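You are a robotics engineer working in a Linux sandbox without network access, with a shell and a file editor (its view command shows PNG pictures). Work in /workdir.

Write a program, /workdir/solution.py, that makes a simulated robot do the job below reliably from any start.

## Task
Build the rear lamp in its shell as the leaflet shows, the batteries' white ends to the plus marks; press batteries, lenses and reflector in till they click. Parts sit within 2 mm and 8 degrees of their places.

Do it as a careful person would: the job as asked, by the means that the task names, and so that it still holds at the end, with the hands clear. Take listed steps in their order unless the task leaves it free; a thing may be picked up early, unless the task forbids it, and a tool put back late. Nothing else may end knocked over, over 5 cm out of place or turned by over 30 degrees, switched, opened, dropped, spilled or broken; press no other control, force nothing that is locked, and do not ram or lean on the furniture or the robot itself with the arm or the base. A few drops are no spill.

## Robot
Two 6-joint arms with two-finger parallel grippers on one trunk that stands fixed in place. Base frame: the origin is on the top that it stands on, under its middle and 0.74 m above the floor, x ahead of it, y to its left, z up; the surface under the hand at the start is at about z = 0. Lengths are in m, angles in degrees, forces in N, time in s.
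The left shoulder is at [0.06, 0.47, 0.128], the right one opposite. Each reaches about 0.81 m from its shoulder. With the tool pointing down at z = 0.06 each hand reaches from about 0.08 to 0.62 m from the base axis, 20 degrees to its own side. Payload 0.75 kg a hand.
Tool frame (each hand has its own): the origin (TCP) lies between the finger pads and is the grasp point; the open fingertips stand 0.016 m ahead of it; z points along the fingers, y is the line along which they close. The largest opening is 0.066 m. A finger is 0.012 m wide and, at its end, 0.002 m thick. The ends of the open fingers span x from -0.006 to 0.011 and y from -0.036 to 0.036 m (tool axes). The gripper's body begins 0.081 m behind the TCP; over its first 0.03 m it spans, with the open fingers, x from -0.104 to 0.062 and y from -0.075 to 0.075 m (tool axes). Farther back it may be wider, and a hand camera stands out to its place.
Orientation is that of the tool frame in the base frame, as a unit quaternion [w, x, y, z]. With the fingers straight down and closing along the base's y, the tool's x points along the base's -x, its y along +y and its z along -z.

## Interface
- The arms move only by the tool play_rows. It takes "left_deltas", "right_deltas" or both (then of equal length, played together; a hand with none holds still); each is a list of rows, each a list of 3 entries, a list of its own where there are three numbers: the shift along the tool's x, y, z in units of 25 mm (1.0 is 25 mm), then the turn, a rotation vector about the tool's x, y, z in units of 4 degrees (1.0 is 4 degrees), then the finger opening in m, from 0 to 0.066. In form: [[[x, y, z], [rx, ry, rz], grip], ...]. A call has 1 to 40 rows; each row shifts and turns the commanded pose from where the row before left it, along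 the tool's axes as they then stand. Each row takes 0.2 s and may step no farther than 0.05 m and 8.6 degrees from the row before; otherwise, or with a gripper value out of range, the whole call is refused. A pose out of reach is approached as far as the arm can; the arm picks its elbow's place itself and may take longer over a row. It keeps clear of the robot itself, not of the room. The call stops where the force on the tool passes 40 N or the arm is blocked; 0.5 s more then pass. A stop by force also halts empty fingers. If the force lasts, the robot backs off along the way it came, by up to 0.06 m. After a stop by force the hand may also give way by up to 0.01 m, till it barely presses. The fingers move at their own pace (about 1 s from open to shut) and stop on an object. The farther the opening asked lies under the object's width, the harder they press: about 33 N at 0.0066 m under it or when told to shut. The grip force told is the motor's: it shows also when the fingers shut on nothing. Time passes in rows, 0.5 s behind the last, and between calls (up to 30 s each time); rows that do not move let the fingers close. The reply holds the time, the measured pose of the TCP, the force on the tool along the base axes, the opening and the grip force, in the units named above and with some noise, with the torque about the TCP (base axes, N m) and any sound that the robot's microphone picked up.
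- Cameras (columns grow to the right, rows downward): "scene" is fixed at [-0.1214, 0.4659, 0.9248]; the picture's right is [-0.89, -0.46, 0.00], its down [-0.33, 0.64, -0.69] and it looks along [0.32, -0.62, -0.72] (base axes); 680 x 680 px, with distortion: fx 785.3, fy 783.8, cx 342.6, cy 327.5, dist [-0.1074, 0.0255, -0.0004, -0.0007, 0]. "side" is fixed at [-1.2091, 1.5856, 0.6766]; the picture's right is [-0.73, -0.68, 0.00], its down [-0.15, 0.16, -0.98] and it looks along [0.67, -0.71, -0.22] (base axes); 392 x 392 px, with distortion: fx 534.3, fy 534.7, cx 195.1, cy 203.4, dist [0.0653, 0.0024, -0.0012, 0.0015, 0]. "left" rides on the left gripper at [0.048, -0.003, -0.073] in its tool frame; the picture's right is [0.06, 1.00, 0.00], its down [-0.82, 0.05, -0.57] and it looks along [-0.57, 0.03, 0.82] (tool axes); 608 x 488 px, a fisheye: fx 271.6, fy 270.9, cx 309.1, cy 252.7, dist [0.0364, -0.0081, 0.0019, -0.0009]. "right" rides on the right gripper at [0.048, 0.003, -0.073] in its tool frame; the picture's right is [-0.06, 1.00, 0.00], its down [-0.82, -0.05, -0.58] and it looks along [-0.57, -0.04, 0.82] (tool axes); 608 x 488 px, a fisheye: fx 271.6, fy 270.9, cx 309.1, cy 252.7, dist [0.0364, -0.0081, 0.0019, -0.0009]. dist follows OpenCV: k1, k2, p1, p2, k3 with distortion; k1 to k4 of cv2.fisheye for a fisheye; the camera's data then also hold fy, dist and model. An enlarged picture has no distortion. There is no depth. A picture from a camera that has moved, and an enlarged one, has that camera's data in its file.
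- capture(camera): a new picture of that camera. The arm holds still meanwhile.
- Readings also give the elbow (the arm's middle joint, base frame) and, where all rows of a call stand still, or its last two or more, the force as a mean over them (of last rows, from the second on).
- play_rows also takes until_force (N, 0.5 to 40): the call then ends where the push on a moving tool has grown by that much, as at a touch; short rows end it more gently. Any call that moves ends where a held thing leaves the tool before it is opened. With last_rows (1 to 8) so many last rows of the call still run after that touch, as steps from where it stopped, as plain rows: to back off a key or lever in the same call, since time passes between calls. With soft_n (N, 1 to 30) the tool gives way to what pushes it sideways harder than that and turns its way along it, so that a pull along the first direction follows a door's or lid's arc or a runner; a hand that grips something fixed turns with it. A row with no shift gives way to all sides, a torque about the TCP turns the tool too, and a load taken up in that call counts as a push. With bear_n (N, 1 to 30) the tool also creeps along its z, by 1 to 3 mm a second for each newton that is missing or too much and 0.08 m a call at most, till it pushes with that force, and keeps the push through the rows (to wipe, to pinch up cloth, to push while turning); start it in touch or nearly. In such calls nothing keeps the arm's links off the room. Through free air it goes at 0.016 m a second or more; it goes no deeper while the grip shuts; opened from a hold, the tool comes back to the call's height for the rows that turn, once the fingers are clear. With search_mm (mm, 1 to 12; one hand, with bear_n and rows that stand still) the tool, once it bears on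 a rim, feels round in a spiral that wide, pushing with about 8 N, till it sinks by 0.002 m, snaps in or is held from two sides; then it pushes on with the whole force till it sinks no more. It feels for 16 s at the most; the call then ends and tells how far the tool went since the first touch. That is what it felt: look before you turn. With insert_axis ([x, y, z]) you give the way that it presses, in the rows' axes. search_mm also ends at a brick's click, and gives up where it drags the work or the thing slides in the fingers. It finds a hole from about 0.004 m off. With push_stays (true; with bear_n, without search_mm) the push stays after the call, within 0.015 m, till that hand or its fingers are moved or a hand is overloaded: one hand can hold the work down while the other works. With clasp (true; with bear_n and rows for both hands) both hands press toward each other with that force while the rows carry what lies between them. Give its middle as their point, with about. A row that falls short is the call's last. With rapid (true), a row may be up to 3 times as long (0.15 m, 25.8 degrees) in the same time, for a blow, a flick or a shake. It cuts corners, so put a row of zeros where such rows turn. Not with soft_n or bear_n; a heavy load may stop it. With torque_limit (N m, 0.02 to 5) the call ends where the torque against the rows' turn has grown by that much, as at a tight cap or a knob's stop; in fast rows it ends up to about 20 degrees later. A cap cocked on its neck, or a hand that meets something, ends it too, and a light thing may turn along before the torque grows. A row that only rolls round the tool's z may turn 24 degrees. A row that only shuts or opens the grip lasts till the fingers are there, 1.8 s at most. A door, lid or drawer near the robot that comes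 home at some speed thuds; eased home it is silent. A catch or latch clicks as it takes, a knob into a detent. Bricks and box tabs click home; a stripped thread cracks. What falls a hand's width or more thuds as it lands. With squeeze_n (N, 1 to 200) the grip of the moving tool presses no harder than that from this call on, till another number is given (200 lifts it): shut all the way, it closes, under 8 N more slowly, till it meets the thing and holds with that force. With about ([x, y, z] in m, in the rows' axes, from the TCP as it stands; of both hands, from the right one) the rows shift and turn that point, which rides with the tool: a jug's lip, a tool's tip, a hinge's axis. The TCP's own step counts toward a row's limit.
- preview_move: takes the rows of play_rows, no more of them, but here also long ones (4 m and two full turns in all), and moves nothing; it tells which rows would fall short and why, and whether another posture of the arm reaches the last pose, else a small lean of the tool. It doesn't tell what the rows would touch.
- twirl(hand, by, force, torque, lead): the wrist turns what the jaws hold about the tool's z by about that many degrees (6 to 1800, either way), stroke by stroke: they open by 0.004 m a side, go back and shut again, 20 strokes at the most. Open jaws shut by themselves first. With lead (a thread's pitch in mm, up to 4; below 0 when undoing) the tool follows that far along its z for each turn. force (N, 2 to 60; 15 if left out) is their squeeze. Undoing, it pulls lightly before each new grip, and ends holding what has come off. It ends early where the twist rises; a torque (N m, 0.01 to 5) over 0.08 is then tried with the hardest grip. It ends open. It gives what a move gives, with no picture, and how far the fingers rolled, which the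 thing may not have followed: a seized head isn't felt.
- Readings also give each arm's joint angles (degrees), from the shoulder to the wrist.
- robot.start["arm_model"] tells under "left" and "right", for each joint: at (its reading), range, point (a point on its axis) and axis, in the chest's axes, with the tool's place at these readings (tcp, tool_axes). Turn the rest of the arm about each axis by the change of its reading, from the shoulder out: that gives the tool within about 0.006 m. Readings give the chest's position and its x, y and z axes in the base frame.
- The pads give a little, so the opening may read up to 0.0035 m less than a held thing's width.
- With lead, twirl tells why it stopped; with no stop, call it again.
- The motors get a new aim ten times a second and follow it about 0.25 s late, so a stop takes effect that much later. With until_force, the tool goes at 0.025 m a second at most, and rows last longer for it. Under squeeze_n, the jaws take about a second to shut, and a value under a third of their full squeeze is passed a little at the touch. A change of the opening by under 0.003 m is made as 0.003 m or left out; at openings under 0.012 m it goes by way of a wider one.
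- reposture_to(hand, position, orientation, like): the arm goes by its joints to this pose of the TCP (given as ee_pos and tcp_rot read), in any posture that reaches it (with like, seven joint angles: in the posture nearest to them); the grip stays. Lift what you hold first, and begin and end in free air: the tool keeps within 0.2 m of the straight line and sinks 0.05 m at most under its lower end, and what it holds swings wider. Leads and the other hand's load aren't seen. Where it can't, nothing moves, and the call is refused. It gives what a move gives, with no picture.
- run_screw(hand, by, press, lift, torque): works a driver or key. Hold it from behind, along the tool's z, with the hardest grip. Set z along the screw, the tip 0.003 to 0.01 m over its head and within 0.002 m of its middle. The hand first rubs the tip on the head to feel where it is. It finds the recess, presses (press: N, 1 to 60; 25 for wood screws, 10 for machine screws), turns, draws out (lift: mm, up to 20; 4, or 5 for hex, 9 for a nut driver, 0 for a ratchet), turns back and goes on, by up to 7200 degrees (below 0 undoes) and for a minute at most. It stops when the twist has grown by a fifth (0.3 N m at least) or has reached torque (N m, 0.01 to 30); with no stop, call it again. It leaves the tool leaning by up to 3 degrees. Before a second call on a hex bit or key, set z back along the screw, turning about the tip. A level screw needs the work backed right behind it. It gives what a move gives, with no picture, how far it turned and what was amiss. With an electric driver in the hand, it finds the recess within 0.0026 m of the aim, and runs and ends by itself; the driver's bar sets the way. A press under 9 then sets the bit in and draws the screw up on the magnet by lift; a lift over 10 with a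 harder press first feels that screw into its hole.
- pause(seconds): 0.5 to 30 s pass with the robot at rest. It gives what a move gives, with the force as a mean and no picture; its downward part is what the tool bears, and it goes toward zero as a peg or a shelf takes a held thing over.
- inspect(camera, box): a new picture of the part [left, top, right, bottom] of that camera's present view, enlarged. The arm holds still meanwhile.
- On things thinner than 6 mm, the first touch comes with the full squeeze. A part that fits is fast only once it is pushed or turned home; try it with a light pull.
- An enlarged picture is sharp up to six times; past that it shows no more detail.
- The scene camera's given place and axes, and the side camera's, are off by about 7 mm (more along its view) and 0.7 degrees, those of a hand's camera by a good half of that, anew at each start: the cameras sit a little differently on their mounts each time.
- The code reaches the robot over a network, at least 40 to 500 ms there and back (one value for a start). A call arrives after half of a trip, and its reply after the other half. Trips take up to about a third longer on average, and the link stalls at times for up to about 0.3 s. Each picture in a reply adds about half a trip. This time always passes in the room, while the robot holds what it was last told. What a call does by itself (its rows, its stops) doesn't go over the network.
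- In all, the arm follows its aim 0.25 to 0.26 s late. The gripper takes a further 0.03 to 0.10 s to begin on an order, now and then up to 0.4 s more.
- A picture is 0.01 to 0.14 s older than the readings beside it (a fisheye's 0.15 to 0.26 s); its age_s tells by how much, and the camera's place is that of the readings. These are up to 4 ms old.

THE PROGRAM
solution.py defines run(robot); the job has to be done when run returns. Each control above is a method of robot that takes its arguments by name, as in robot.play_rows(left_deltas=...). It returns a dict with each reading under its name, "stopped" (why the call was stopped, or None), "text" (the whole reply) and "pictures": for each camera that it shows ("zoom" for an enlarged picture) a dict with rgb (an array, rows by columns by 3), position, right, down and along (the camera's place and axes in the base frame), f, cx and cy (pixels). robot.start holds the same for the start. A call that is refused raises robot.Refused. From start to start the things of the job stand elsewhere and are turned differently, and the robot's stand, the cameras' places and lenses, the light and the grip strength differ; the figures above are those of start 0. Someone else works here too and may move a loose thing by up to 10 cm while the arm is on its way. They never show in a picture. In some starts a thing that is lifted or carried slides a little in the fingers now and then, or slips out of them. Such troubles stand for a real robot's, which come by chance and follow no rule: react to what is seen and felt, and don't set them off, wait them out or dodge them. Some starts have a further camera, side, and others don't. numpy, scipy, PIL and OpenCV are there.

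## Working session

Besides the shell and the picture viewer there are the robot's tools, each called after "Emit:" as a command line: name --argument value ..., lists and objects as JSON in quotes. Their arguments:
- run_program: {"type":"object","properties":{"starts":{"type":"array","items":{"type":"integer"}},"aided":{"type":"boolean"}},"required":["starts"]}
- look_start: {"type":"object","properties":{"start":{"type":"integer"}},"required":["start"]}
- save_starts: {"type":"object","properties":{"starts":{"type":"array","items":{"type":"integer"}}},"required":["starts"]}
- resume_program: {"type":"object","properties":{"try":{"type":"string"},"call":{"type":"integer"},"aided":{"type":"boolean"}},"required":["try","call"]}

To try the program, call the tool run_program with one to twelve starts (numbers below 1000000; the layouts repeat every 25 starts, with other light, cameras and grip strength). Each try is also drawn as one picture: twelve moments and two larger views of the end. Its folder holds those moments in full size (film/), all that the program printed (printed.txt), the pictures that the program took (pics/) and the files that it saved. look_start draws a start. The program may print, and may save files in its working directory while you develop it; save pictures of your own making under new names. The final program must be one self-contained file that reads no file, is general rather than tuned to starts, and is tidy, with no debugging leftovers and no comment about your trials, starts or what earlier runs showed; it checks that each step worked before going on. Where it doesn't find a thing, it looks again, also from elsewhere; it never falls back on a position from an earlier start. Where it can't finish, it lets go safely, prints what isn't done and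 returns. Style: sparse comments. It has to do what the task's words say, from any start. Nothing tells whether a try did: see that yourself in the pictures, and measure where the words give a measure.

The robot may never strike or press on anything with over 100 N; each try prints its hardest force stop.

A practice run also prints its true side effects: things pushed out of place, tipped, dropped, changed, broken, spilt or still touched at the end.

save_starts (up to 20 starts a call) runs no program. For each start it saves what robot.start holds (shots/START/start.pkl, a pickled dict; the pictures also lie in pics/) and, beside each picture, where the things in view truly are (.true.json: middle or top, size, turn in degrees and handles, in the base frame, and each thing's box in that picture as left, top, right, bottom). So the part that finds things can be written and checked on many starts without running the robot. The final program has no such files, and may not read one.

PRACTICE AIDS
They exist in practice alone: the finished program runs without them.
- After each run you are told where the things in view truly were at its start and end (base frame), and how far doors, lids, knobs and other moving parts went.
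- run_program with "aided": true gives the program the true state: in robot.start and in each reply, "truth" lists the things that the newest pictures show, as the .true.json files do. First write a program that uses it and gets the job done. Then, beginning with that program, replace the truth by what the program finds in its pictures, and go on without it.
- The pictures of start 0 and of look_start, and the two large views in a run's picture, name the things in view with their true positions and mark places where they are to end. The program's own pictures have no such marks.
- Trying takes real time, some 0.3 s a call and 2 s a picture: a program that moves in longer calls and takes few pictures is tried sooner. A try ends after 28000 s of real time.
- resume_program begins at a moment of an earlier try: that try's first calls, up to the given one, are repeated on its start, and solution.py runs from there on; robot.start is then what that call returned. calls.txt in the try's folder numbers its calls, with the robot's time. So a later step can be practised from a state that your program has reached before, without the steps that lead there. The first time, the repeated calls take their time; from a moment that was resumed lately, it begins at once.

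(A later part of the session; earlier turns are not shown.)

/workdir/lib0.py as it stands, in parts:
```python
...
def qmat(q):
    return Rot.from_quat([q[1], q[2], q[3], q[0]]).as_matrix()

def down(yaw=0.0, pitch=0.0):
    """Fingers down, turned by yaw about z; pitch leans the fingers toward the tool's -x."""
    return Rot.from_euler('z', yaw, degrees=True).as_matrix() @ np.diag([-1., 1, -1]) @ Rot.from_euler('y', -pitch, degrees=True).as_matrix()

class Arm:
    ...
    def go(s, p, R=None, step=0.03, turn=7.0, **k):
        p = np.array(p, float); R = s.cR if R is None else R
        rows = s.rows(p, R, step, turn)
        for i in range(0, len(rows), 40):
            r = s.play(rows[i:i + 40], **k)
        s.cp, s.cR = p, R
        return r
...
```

```bash
cd /workdir; ls runs/002_start0 runs/002_start0/pics; head -c 7000 runs/002_start0/printed.txt; head -8 runs/002_start0/calls.txt
```

```text
runs/002_start0:
calls.txt
film
film.png
pics
printed.txt
solution.py

runs/002_start0/pics:
000_left.json
000_left.png
000_right.json
000_right.png
000_scene.json
000_scene.png
000_side.json
000_side.png
001_zoom.json
001_zoom.png
002_zoom.json
002_zoom.png
004_right.json
004_right.png
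005_zoom.json
005_zoom.png
006_zoom.json
006_zoom.png
007_zoom.json
007_zoom.png
008_zoom.json
008_zoom.png
009_zoom.json
009_zoom.png
010_zoom.json
010_zoom.png
013_right.json
013_right.png
014_zoom.json
014_zoom.png
016_right.json
016_right.png
017_zoom.json
017_zoom.png
018_zoom.json
018_zoom.png
019_zoom.json
019_zoom.png
(array([-2.9, -2.1, -4.6]), array([-0.63,  0.51,  0.21])) time_s: 2.6
left_ee_pos: [0.3959, 0.4695, 0.2359]
left_tcp_rot: [-0.006, -0.001, 1.0, 0.002]
left_wrist_force: [1.2, -0.7, 1.3]
left_ft_torque: [-0.02, 0.21, 0.01]
left_width: 0.0661
left_finger_force: 0.1
left_joint angles: [0.2, -4.0, 0.0, 93.2, -0.2, 91.6, 0.2]
left_elbow: [0.0979, 0.4701, 0.431]
right_ee_pos: [0.3571, -0.2421, 0.2354]
right_tcp_rot: [0.212, -0.003, 0.977, -0.005]
right_wrist_force: [-4.2, -3.8, -3.0]
right_ft_torque: [-0.07, 0.21, -0.1]
right_width: 0.0661
right_finger_force: 0.0
right_joint angles: [47.0, -8.5, 0.0, 101.6, -19.1, 71.0, 50.4]
right_elbow: [0.07, -0.459, 0.434]
right joints allow a turn about the tool's z of: [120.0, -220.0]
chest position: [0.0001, -0.0001, 0.1281]
chest axes: [[1.0, 0.0, 0.0], [0.0, 1.0, 0.0], [0.0, 0.0, 1.0]] [] dict_keys(['stopped', 'text', 'time_s', 'left_ee_pos', 'left_tcp_rot', 'left_wrist_force', 'left_ft_torque', 'left_width', 'left_finger_force', 'left_joint angles', 'left_elbow', 'right_ee_pos', 'right_tcp_rot', 'right_wrist_force', 'right_ft_torque', 'right_width', 'right_finger_force', 'right_joint angles', 'right_elbow', "right joints allow a turn about the tool's z of", 'chest position', 'chest axes', 'truth', 'pictures'])
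taken dict_keys(['stopped', 'text', 'taken', 'truth', 'pictures'])
2.68 times; it has an f, cx and cy of its own {'position': array([ 0.2842, -0.2378,  0.2818]), 'right': array([0.0512, 0.9986, 0.0121]), 'down': array([ 0.5008, -0.0361,  0.8648]), 'along': array([ 0.8641, -0.0382, -0.502 ]), 'f': 728.0, 'cx': 46.4, 'cy': 696.0, 'age_s': 0.216, 'rgb': (608, 608, 3)}
(array([3.2, 0.2, 3.7]), array([-0.34, -0.69, -0.34]))
(array([-1.5, -3.4, -1.1]), array([-0.92,  0.23,  0.  ]))
(array([-1.1, -3. , -1.2]), array([-0.92,  0.23,  0.  ])) [-4.7 -4.6  0.9] 8.9
(array([-0.9, -2.8, -1.1]), array([-0.8 ,  0.11,  0.  ])) [-4.7 -3.5  1. ] 9.7
(array([-0.8, -2.7, -1. ]), array([-0.8 ,  0.11,  0.  ])) [-4.1 -2.7  1.2] 10.6
(array([-1.6, -2.7, -1. ]), array([-0.8 ,  0.11,  0.11])) [ 0.3294 -0.2127  0.059 ] [-4.7 -4.5  0.4] 11.4
(array([-2.4, -2.6, -1. ]), array([-0.8 ,  0.11,  0.11])) [ 0.3296 -0.2126  0.059 ] [-4.9 -4.5  0.5] 12.2
(array([-1.7, -3.1, -0.9]), array([-0.8 ,  0.11,  0.11])) [ 0.3313 -0.2131  0.0591] [-4.4 -4.3  0.6] 13.1
(array([-1.3, -2.4, -1.1]), array([-0.69,  0.  ,  0.11])) [ 0.3327 -0.2124  0.0589] [-5.2 -4.9  0.6] 13.9
(array([-1.4, -3.1, -1. ]), array([-0.69,  0.  ,  0.11])) [ 0.3336 -0.2131  0.059 ] [-4.6 -4.7  0. ] 14.7
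(array([-1.9, -2.8, -1.1]), array([-0.69,  0.  ,  0.11])) [ 0.3341 -0.2128  0.0589] [-5.2 -5.3 -0.7] 15.6
(array([-0.7, -2.8, -1. ]), array([-0.69,  0.  ,  0.11])) [ 0.3343 -0.2128  0.059 ] [-4.7 -4.6  0. ] 16.4
(array([ 0.4, -2.7, -0.9]), array([-0.69,  0.  ,  0.11])) [ 0.3344 -0.2127  0.0591] [-2.2 -2.9 -0.9] 17.2
(array([ 1.4, -2.7, -0.9]), array([-0.57,  0.  ,  0.11])) [ 0.3344 -0.2127  0.0591] [ 0.  -0.5  0.4] 18.1
(array([ 1.8, -2.1, -1.2]), array([-0.57,  0.  ,  0.23])) [ 0.3338 -0.2121  0.0588] [1.1 0.2 1.9] 18.9
(array([ 2.2, -1.5, -1.1]), array([-0.57,  0.  ,  0.11])) [ 0.3332 -0.2115  0.0589] [1.9 1.6 0.5] 19.8
(array([ 2.4, -0.7, -1.3]), array([-0.57,  0.  ,  0.11])) [ 0.3324 -0.2107  0.0587] [3.5 1.5 0.8] 20.6
(array([ 2.2, -1.7, -1.3]), array([-0.69,  0.  ,  0.11])) [ 0.3322 -0.2107  0.0587] [2.4 1.1 0.5] 21.4
(array([ 2.2, -2.7, -1.3]), array([-0.69,  0.  ,  0.11])) [ 0.3322 -0.2107  0.0587] [ 0.4 -0.5  0.9] 22.3
(array([ 1.2, -3.1, -1.4]), array([-0.69,  0.  ,  0.11])) [ 0.3312 -0.2101  0.0586] [-0.3 -2.1  0.1] 23.1
(array([ 0.9, -3.7, -1.3]), array([-0.57,  0.  ,  0.11])) [ 0.3309 -0.2097  0.0587] [-2.7 -3.3 -0.4] 24.0
(array([ 0.4, -3.4, -1.3]), array([-0.57,  0.  ,  0.11])) [ 0.3304 -0.2084  0.0587] [-4.1 -3.9  0. ] 24.8
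(array([ 0.6, -3.9, -1.4]), array([-0.57,  0.  ,  0.11])) [ 0.3306 -0.2079  0.0586] [-4.8 -5.5 -0.7] 25.6
(array([ 0.6, -2.6, -1.1]), array([-0.57,  0.  ,  0.11])) [ 0.3306 -0.2076  0.0589] [-3.3 -4.2 -0.4] 26.5
(array([ 0.6, -1.5, -1. ]), array([-0.57,  0.  ,  0.11])) [ 0.3306 -0.2075  0.059 ] [-3.2 -2.9 -1.5] 27.3
(array([ 0.9, -0.6, -1. ]), array([-0.57,  0.  ,  0.11])) [ 0.3309 -0.2076  0.059 ] [-1.4 -1.   0. ] 28.1
(array([ 1.6, -0.7, -1.1]), array([-0.57,  0.  ,  0.  ])) [ 0.3316 -0.2087  0.0589] [0.7 1.9 0.9] 29.0
(array([ 1.6,  0.3, -1.1]), array([-0.57,  0.  ,  0.  ])) [ 0.3316 -0.2087  0.0589] [2.  2.8 0.7] 29.8
(array([ 2. ,  0.7, -1.1]), array([-0.57,  0.  ,  0.  ])) [ 0.332  -0.2093  0.0589] [2.3 2.4 0.5] 30.7
(array([ 1.6,  0.2, -2.5]), array([-0.69,  0.11,  0.  ])) [ 0.3316 -0.2098  0.0585] [3.7 4.  0.2] 31.5
(array([ 1.5,  0.2, -3.5]), array([-0.69,  0.11,  0.  ])) [ 0.3315 -0.2098  0.0585] [ 2.1  2.9 -1.5] 32.3
(array([ 1.4,  0.2, -4.5]), array([-0.69,  0.11,  0.  ])) [ 0.3314 -0.2098  0.0585] [ 2.   2.8 -1.9] 33.1
(array([ 1. , -0.3, -5.4]), array([-0.8 ,  0.23,  0.  ])) [ 0.331  -0.2103  0.0586] [ 2.5  2.2 -2.2] 34.0
(array([ 0.4, -0.7, -6.5]), array([-0.92,  0.34,  0.  ])) [ 0.3304 -0.2107  0.0585] [ 3.4  3.3 -2.8] 34.8
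(array([ 0.1, -1.1, -7.4]), array([-1.03,  0.46,  0.  ])) [ 0.3301 -0.2111  0.0586] [ 2.6  2.5 -3.2] 35.7
(array([ 0.1, -1.1, -6.3]), array([-1.03,  0.46,  0.  ])) [ 0.3301 -0.2111  0.0587] [ 4.5  5.1 -3. ] 36.5
(array([ 0.3, -1.4, -5. ]), array([-1.03,  0.46,  0.  ])) [ 0.3303 -0.2114  0.059 ] [ 2.5  2.8 -0.3] 37.4
(array([ 0.5, -1.3, -4. ]), array([-1.03,  0.46,  0.  ])) [ 0.3305 -0.2113  0.059 ] [ 4.4  3.9 -0.9] 38.2
(array([ 0.8, -1. , -3. ]), array([-0.92,  0.34,  0.  ])) [ 0.3308 -0.211   0.059 ] [4.3 4.1 0.3] 39.0
(array([ 0.7, -1.1, -2. ]), array([-0.92,  0.34,  0.  ])) [ 0.3307 -0.2111  0.059 ] [3.3 4.  0. ] 39.9
(array([ 0.8, -1.2, -2.2]), array([-0.8 ,  0.23,  0.  ])) [ 0.3308 -0.2112  0.0578] [4.6 3.8 0.3] 40.7
1 0.1 s inspect
2 0.3 s inspect
3 2.6 s play_rows
4 2.8 s capture
5 3.0 s inspect
6 3.2 s inspect
7 3.4 s inspect
8 3.6 s inspect
```

View /workdir/runs/002_start0/pics/001_zoom.png

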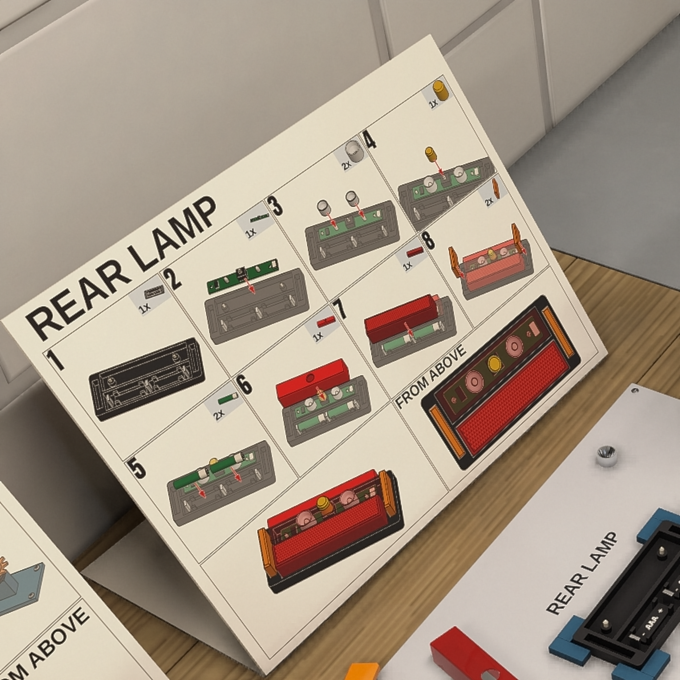

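View /workdir/runs/002_start0/pics/004_right.png

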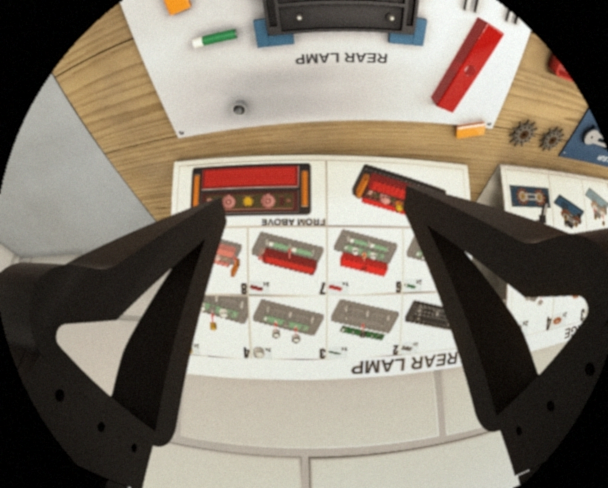

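View /workdir/runs/002_start0/pics/017_zoom.png

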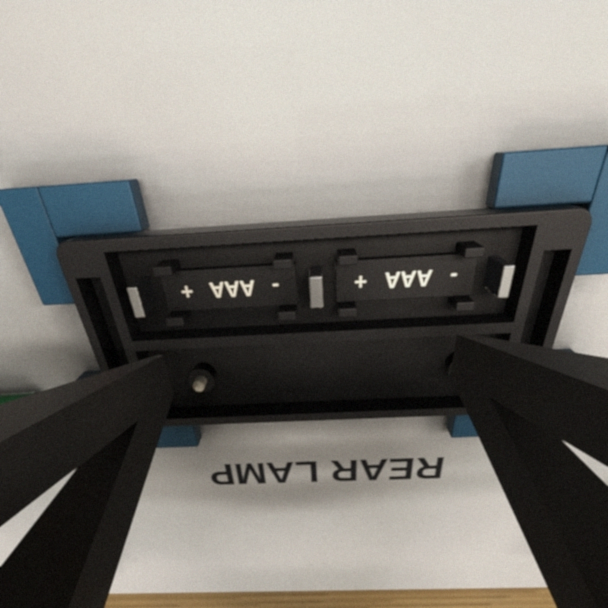

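View /workdir/runs/002_start0/pics/016_right.png

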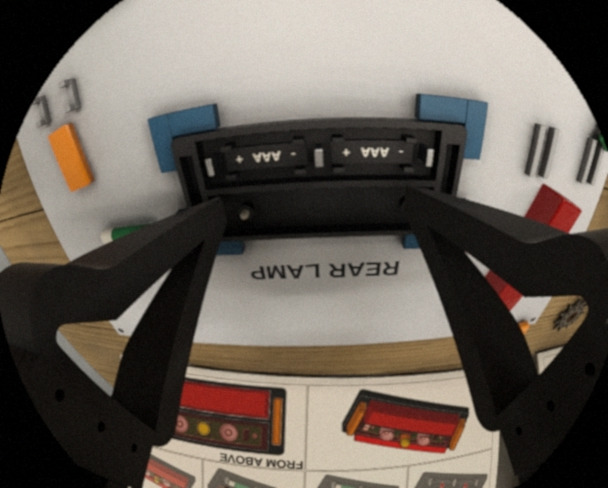

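```bash
cd /workdir; python3 -c "
import cv2,numpy as np
ims=[cv2.imread(f'runs/002_start0/pics/{i:03d}_zoom.png')[::-1,::-1] for i in (8,7,6,5)]
cv2.imwrite('v/a.png',np.vstack([np.hstack(ims[0:2]),np.hstack(ims[2:4])]))
"
```

```text
(no output)
```

View /workdir/v/a.png

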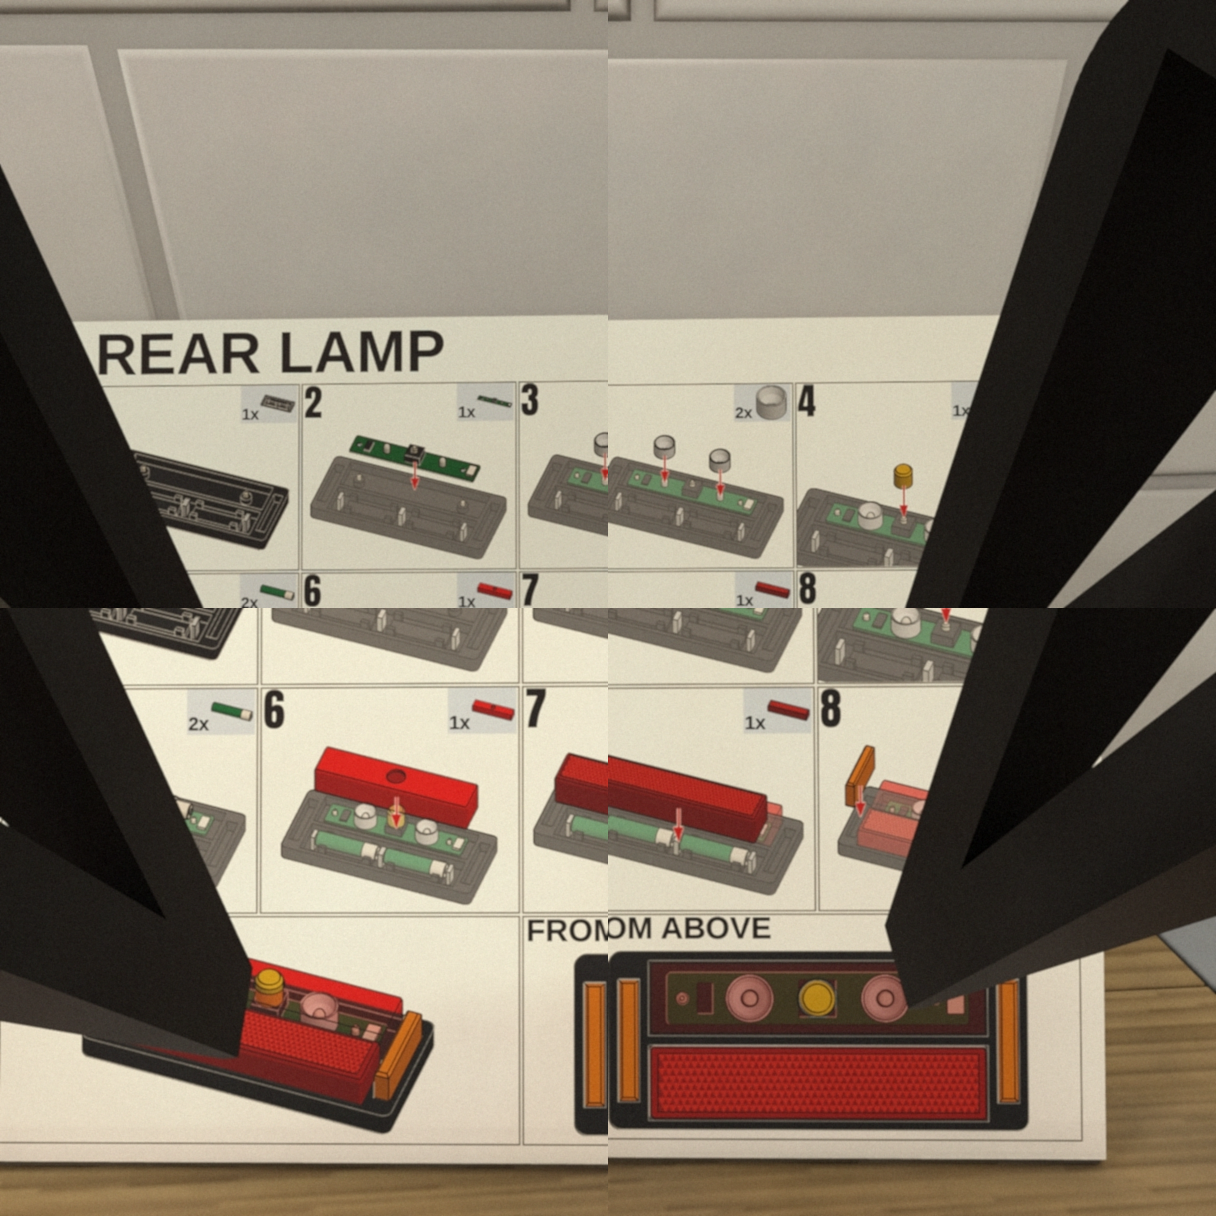

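View /workdir/runs/002_start0/film.png

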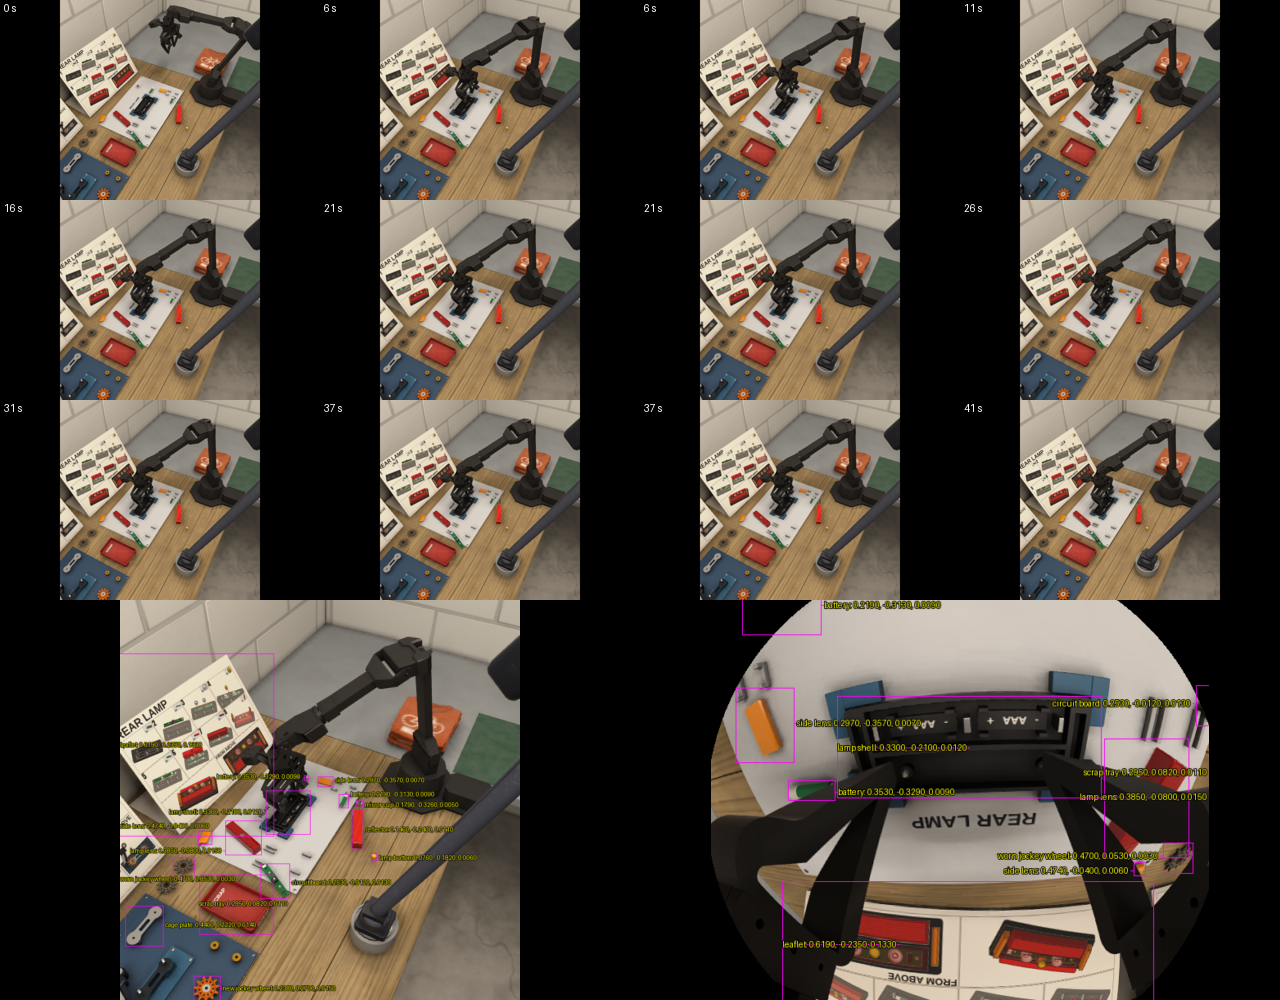

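```bash
cd /workdir; cat >> lib0.py <<'EOF'

CAMP = np.array([0.048, 0.003, -0.073])
def fish(pic, P):
    d = np.atleast_2d(P) - pic['position']
    x, y, z = d @ pic['right'], d @ pic['down'], d @ pic['along']
    r = np.hypot(x, y) + 1e-12
    if pic.get('model') == 'fisheye':
        t = np.arctan2(r, z); k = pic['dist']
        td = t * (1 + k[0] * t**2 + k[1] * t**4 + k[2] * t**6 + k[3] * t**8)
        return np.c_[pic['cx'] + pic['f'] * td * x / r, pic['cy'] + pic['fy'] * td * y / r]
    return np.c_[pic['cx'] + pic['f'] * x / z, pic['cy'] + pic['f'] * y / z]
def campic(a):
    s = a.robot.start['pictures']['right']; R0 = qmat(a.robot.start['right_tcp_rot']); p0 = np.array(a.robot.start['right_ee_pos'])
    M = a.R @ R0.T
    d = dict(s); d['position'] = a.p + M @ (s['position'] - p0)
    for k in ('right', 'down', 'along'): d[k] = M @ s[k]
    return d
def zoom(a, P, rad, cam='right'):
    c = campic(a) if cam == 'right' else a.robot.start['pictures'][cam]
    u = fish(c, P)[0]; h = c['f'] * rad / np.linalg.norm(P - c['position'])
    H, W = c['rgb'].shape[:2]
    box = [int(max(0, u[0] - h)), int(max(0, u[1] - h)), int(min(W, u[0] + h)), int(min(H, u[1] + h))]
    r = a.robot.inspect(camera=cam, box=box)
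    return r
EOF
cat > e1.py <<'EOF'
def run(robot):
    a = Arm(robot)
    T = robot.start['truth']
    print(T[:2])
    def get(n, i=0): return [t for t in T if t['name'] == n][i]
    a.go([0.30, -0.25, 0.2], down(90))
    zoom(a, a.p + [0, 0, 0.08], 0.14, 'scene')
    a.go([0.30, -0.25, 0.2], down(20))
    zoom(a, a.p + [0, 0, 0.08], 0.14, 'scene')
    zoom(a, a.p + [0, 0, 0.08], 0.14, 'side')
    a.go([0.30, -0.25, 0.2], down(-43))
    zoom(a, a.p + [0, 0, 0.08], 0.14, 'side')
    zoom(a, a.p + [0, 0, 0.08], 0.14, 'scene')
    def view(t, yaw, pitch, dist, rad):
        c = np.array(t['centre']); R = down(yaw, pitch)
        p = c - R @ (CAMP + dist * np.array([-0.35, 0, 0.937]))
        a.go([a.cp[0], a.cp[1], 0.09]); a.go([p[0], p[1], 0.09], R); a.go(p, R)
        r = zoom(a, c, rad); print(t['name'], yaw, pitch, p, r['text'])
    t = get('circuit board'); view(t, 64, 0, 0.125, 0.065); view(t, 64, -20, 0.13, 0.065); view(t, 64, 25, 0.125, 0.065)
    t = get('lamp lens'); view(t, 73, 0, 0.135, 0.07)
    t = get('reflector'); view(t, 23, 0, 0.135, 0.07)
    t = get('side lens', 1); view(t, 96, 0, 0.12, 0.035); view(t, 6, 0, 0.12, 0.035); view(t, -84, 0, 0.12, 0.035)
    t = get('battery', 1); view(t, 0, 0, 0.12, 0.035)
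    t = get('mirror cup', 0); view(t, 0, 0, 0.115, 0.022); view(t, 0, -20, 0.12, 0.022)
    t = get('mirror cup', 1); view(t, 30, 0, 0.115, 0.022)
    t = get('lamp button', 0); view(t, 80, 0, 0.115, 0.022); view(t, 80, 25, 0.115, 0.022)
    t = get('lamp shell'); view(t, 0, -20, 0.16, 0.085); view(t, 0, 25, 0.16, 0.085);  view(t, 90, 0, 0.16, 0.085); view(t, 160, 0, 0.16, 0.085)
EOF
cat lib0.py e1.py > solution.py
```

```text
(no output)
```

Emit:
run_program --starts '[0]' --aided true

```text
start 0: the program ran to its end; ended at 93 s after 80 calls; force stops 0; side effects: none; picture: runs/003_start0/film.png
truly, at the start (base frame, m): circuit board middle [0.253, -0.012, 0.013], turned -26.0 degrees; mirror cup middle [0.438, -0.322, 0.009], turned 26.0 degrees; mirror cup middle [0.179, -0.326, 0.005], turned 88.0 degrees; lamp button middle [0.076, -0.182, 0.006], turned -29.0 degrees; battery middle [0.219, -0.313, 0.009], turned -84.0 degrees; side lens middle [0.474, -0.04, 0.006], turned 0.0 degrees; battery middle [0.353, -0.329, 0.009], turned -89.0 degrees; side lens middle [0.297, -0.357, 0.007], turned -84.0 degrees; lamp lens middle [0.385, -0.08, 0.015], turned -17.0 degrees; reflector middle [0.146, -0.24, 0.011], turned -67.0 degrees; new jockey wheel middle [0.238, 0.355, 0.015], turned -90.0 degrees; lamp shell middle [0.33, -0.21, 0.012], turned -90.0 degrees; cage plate middle [0.44, 0.222, 0.014], turned -90.0 degrees; new jockey wheel middle [0.238, 0.27, 0.015], turned -90.0 degrees; leaflet middle [0.629, 0.25, 0.133], turned -90.0 degrees; folded orange t-shirt middle [0.122, -0.713, 0.052], turned -180.0 degrees
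truly, at the end (base frame, m): circuit board middle [0.253, -0.012, 0.013], turned -26.0 degrees; mirror cup middle [0.438, -0.322, 0.009], turned 26.0 degrees; mirror cup middle [0.179, -0.326, 0.005], turned 88.0 degrees; lamp button middle [0.076, -0.182, 0.006], turned -29.0 degrees; battery middle [0.219, -0.313, 0.009], turned -84.0 degrees; side lens middle [0.474, -0.04, 0.006], turned 0.0 degrees; battery middle [0.353, -0.329, 0.009], turned -89.0 degrees; side lens middle [0.297, -0.357, 0.007], turned -84.0 degrees; lamp lens middle [0.385, -0.08, 0.015], turned -17.0 degrees; reflector middle [0.146, -0.24, 0.011], turned -67.0 degrees; lamp shell middle [0.33, -0.21, 0.012], turned -90.0 degrees; leaflet middle [0.636, -0.237, 0.133], turned -92.0 degrees; new jockey wheel middle [0.238, 0.355, 0.015], turned -90.0 degrees; worn jockey wheel middle [0.47, 0.053, 0.003], turned -90.0 degrees; scrap tray middle [0.295, 0.082, 0.011], turned -90.0 degrees; cage plate middle [0.44, 0.222, 0.014], turned -90.0 degrees
[{'name': 'circuit board', 'centre': [0.253, -0.012, 0.013], 'size': [0.098, 0.017, 0.013], 'yaw': -26.0, 'tilt': 11, 'foot_top_z': [0.0, 0.025]}, {'name': 'mirror cup', 'centre': [0.438, -0.322, 0.009], 'size': [0.014, 0.014, 0.01], 'yaw': 26.0, 'tilt': 0, 'foot_top_z': [0.004, 0.014]}]
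circuit board 64 0 [ 0.25755946 -0.00949524  0.057125  ] 1.53 times; it has an f, cx and cy of its own
circuit board 64 -20 [0.26404439 0.00380083 0.05801135] 1.36 times; it has an f, cx and cy of its own
circuit board 64 25 [ 0.24921015 -0.02661387  0.05478696] 1.51 times; it has an f, cx and cy of its own
lamp lens 73 0 [ 0.38808819 -0.08015989  0.068495  ] 1.58 times; it has an f, cx and cy of its own
reflector 23 0 [ 0.14786257 -0.24246847  0.064495  ] 1.52 times; it has an f, cx and cy of its own
side lens 96 0 [ 0.29935639 -0.35071928  0.04644   ] 3.46 times; it has an f, cx and cy of its own
side lens 6 0 [ 0.30328072 -0.35935639  0.04644   ] 3.42 times; it has an f, cx and cy of its own
side lens -84 0 [ 0.29464361 -0.36328072  0.04644   ] 3.47 times; it has an f, cx and cy of its own
battery 0 0 [ 0.359   -0.332    0.04844] 3.41 times; it has an f, cx and cy of its own
mirror cup 0 0 [ 0.44575  -0.325     0.043755] 5.38 times; it has an f, cx and cy of its own
mirror cup 0 -20 [ 0.45712743 -0.325       0.04400936] 5.77 times; it has an f, cx and cy of its own
mirror cup 30 0 [ 0.1872117  -0.32472308  0.039755  ] 5.31 times; it has an f, cx and cy of its own
lamp button 80 0 [ 0.0803002  -0.17488868  0.040755  ] 5.32 times; it has an f, cx and cy of its own
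lamp button 80 25 [ 0.07762355 -0.19006872  0.04077402] 5.27 times; it has an f, cx and cy of its own
lamp shell 0 -20 [ 0.34879065 -0.213       0.08701732] 1.48 times; it has an f, cx and cy of its own
lamp shell 0 25 [ 0.29024174 -0.213       0.07833225] 1.46 times; it has an f, cx and cy of its own
lamp shell 90 0 [ 0.333   -0.218    0.08892] 1.52 times; it has an f, cx and cy of its own
lamp shell 160 0 [ 0.3385436  -0.20991708  0.08892   ] 1.49 times; it has an f, cx and cy of its own
```

```bash
cd /workdir; cat > mont.py <<'EOF'
import cv2,numpy as np,sys,glob
def mont(files,cols=3,size=600,out='v/a.png',gamma=1.0):
    ims=[]
    for f in files:
        im=cv2.imread(f) if isinstance(f,str) else f
        s=size/max(im.shape[:2]); im=cv2.resize(im,None,fx=s,fy=s,interpolation=cv2.INTER_AREA if s<1 else cv2.INTER_CUBIC)
        if gamma!=1: im=(255*(im/255.)**gamma).astype(np.uint8)
        c=np.zeros((size,size,3),np.uint8); c[:im.shape[0],:im.shape[1]]=im[:size,:size]
        if isinstance(f,str): cv2.putText(c,f.split('/')[-1][:-4],(3,14),0,0.5,(255,0,255),1)
        ims.append(c)
    while len(ims)%cols: ims.append(np.zeros_like(ims[0]))
    cv2.imwrite(out,np.vstack([np.hstack(ims[i:i+cols]) for i in range(0,len(ims),cols)]))
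if __name__=='__main__':
    mont(sys.argv[4:],int(sys.argv[2]),int(sys.argv[3]),sys.argv[1])
EOF
ls runs/003_start0/pics/*zoom.png | tr '\n' ' '; python3 -c "
from mont import *
f=sorted(glob.glob('runs/003_start0/pics/*zoom.png'))
mont(f[:5],3,500,'v/a.png',0.6)
mont(f[5:11],3,608,'v/b.png')
mont(f[11:19],4,450,'v/c.png')
mont(f[19:],2,608,'v/d.png',0.55)
"
```

```text
runs/003_start0/pics/002_zoom.png runs/003_start0/pics/005_zoom.png runs/003_start0/pics/006_zoom.png runs/003_start0/pics/008_zoom.png runs/003_start0/pics/009_zoom.png runs/003_start0/pics/014_zoom.png runs/003_start0/pics/018_zoom.png runs/003_start0/pics/023_zoom.png runs/003_start0/pics/028_zoom.png runs/003_start0/pics/033_zoom.png runs/003_start0/pics/037_zoom.png runs/003_start0/pics/043_zoom.png runs/003_start0/pics/048_zoom.png runs/003_start0/pics/053_zoom.png runs/003_start0/pics/057_zoom.png runs/003_start0/pics/062_zoom.png runs/003_start0/pics/067_zoom.png runs/003_start0/pics/071_zoom.png runs/003_start0/pics/076_zoom.png runs/003_start0/pics/081_zoom.png runs/003_start0/pics/085_zoom.png runs/003_start0/pics/090_zoom.png runs/003_start0/pics/095_zoom.png 
```

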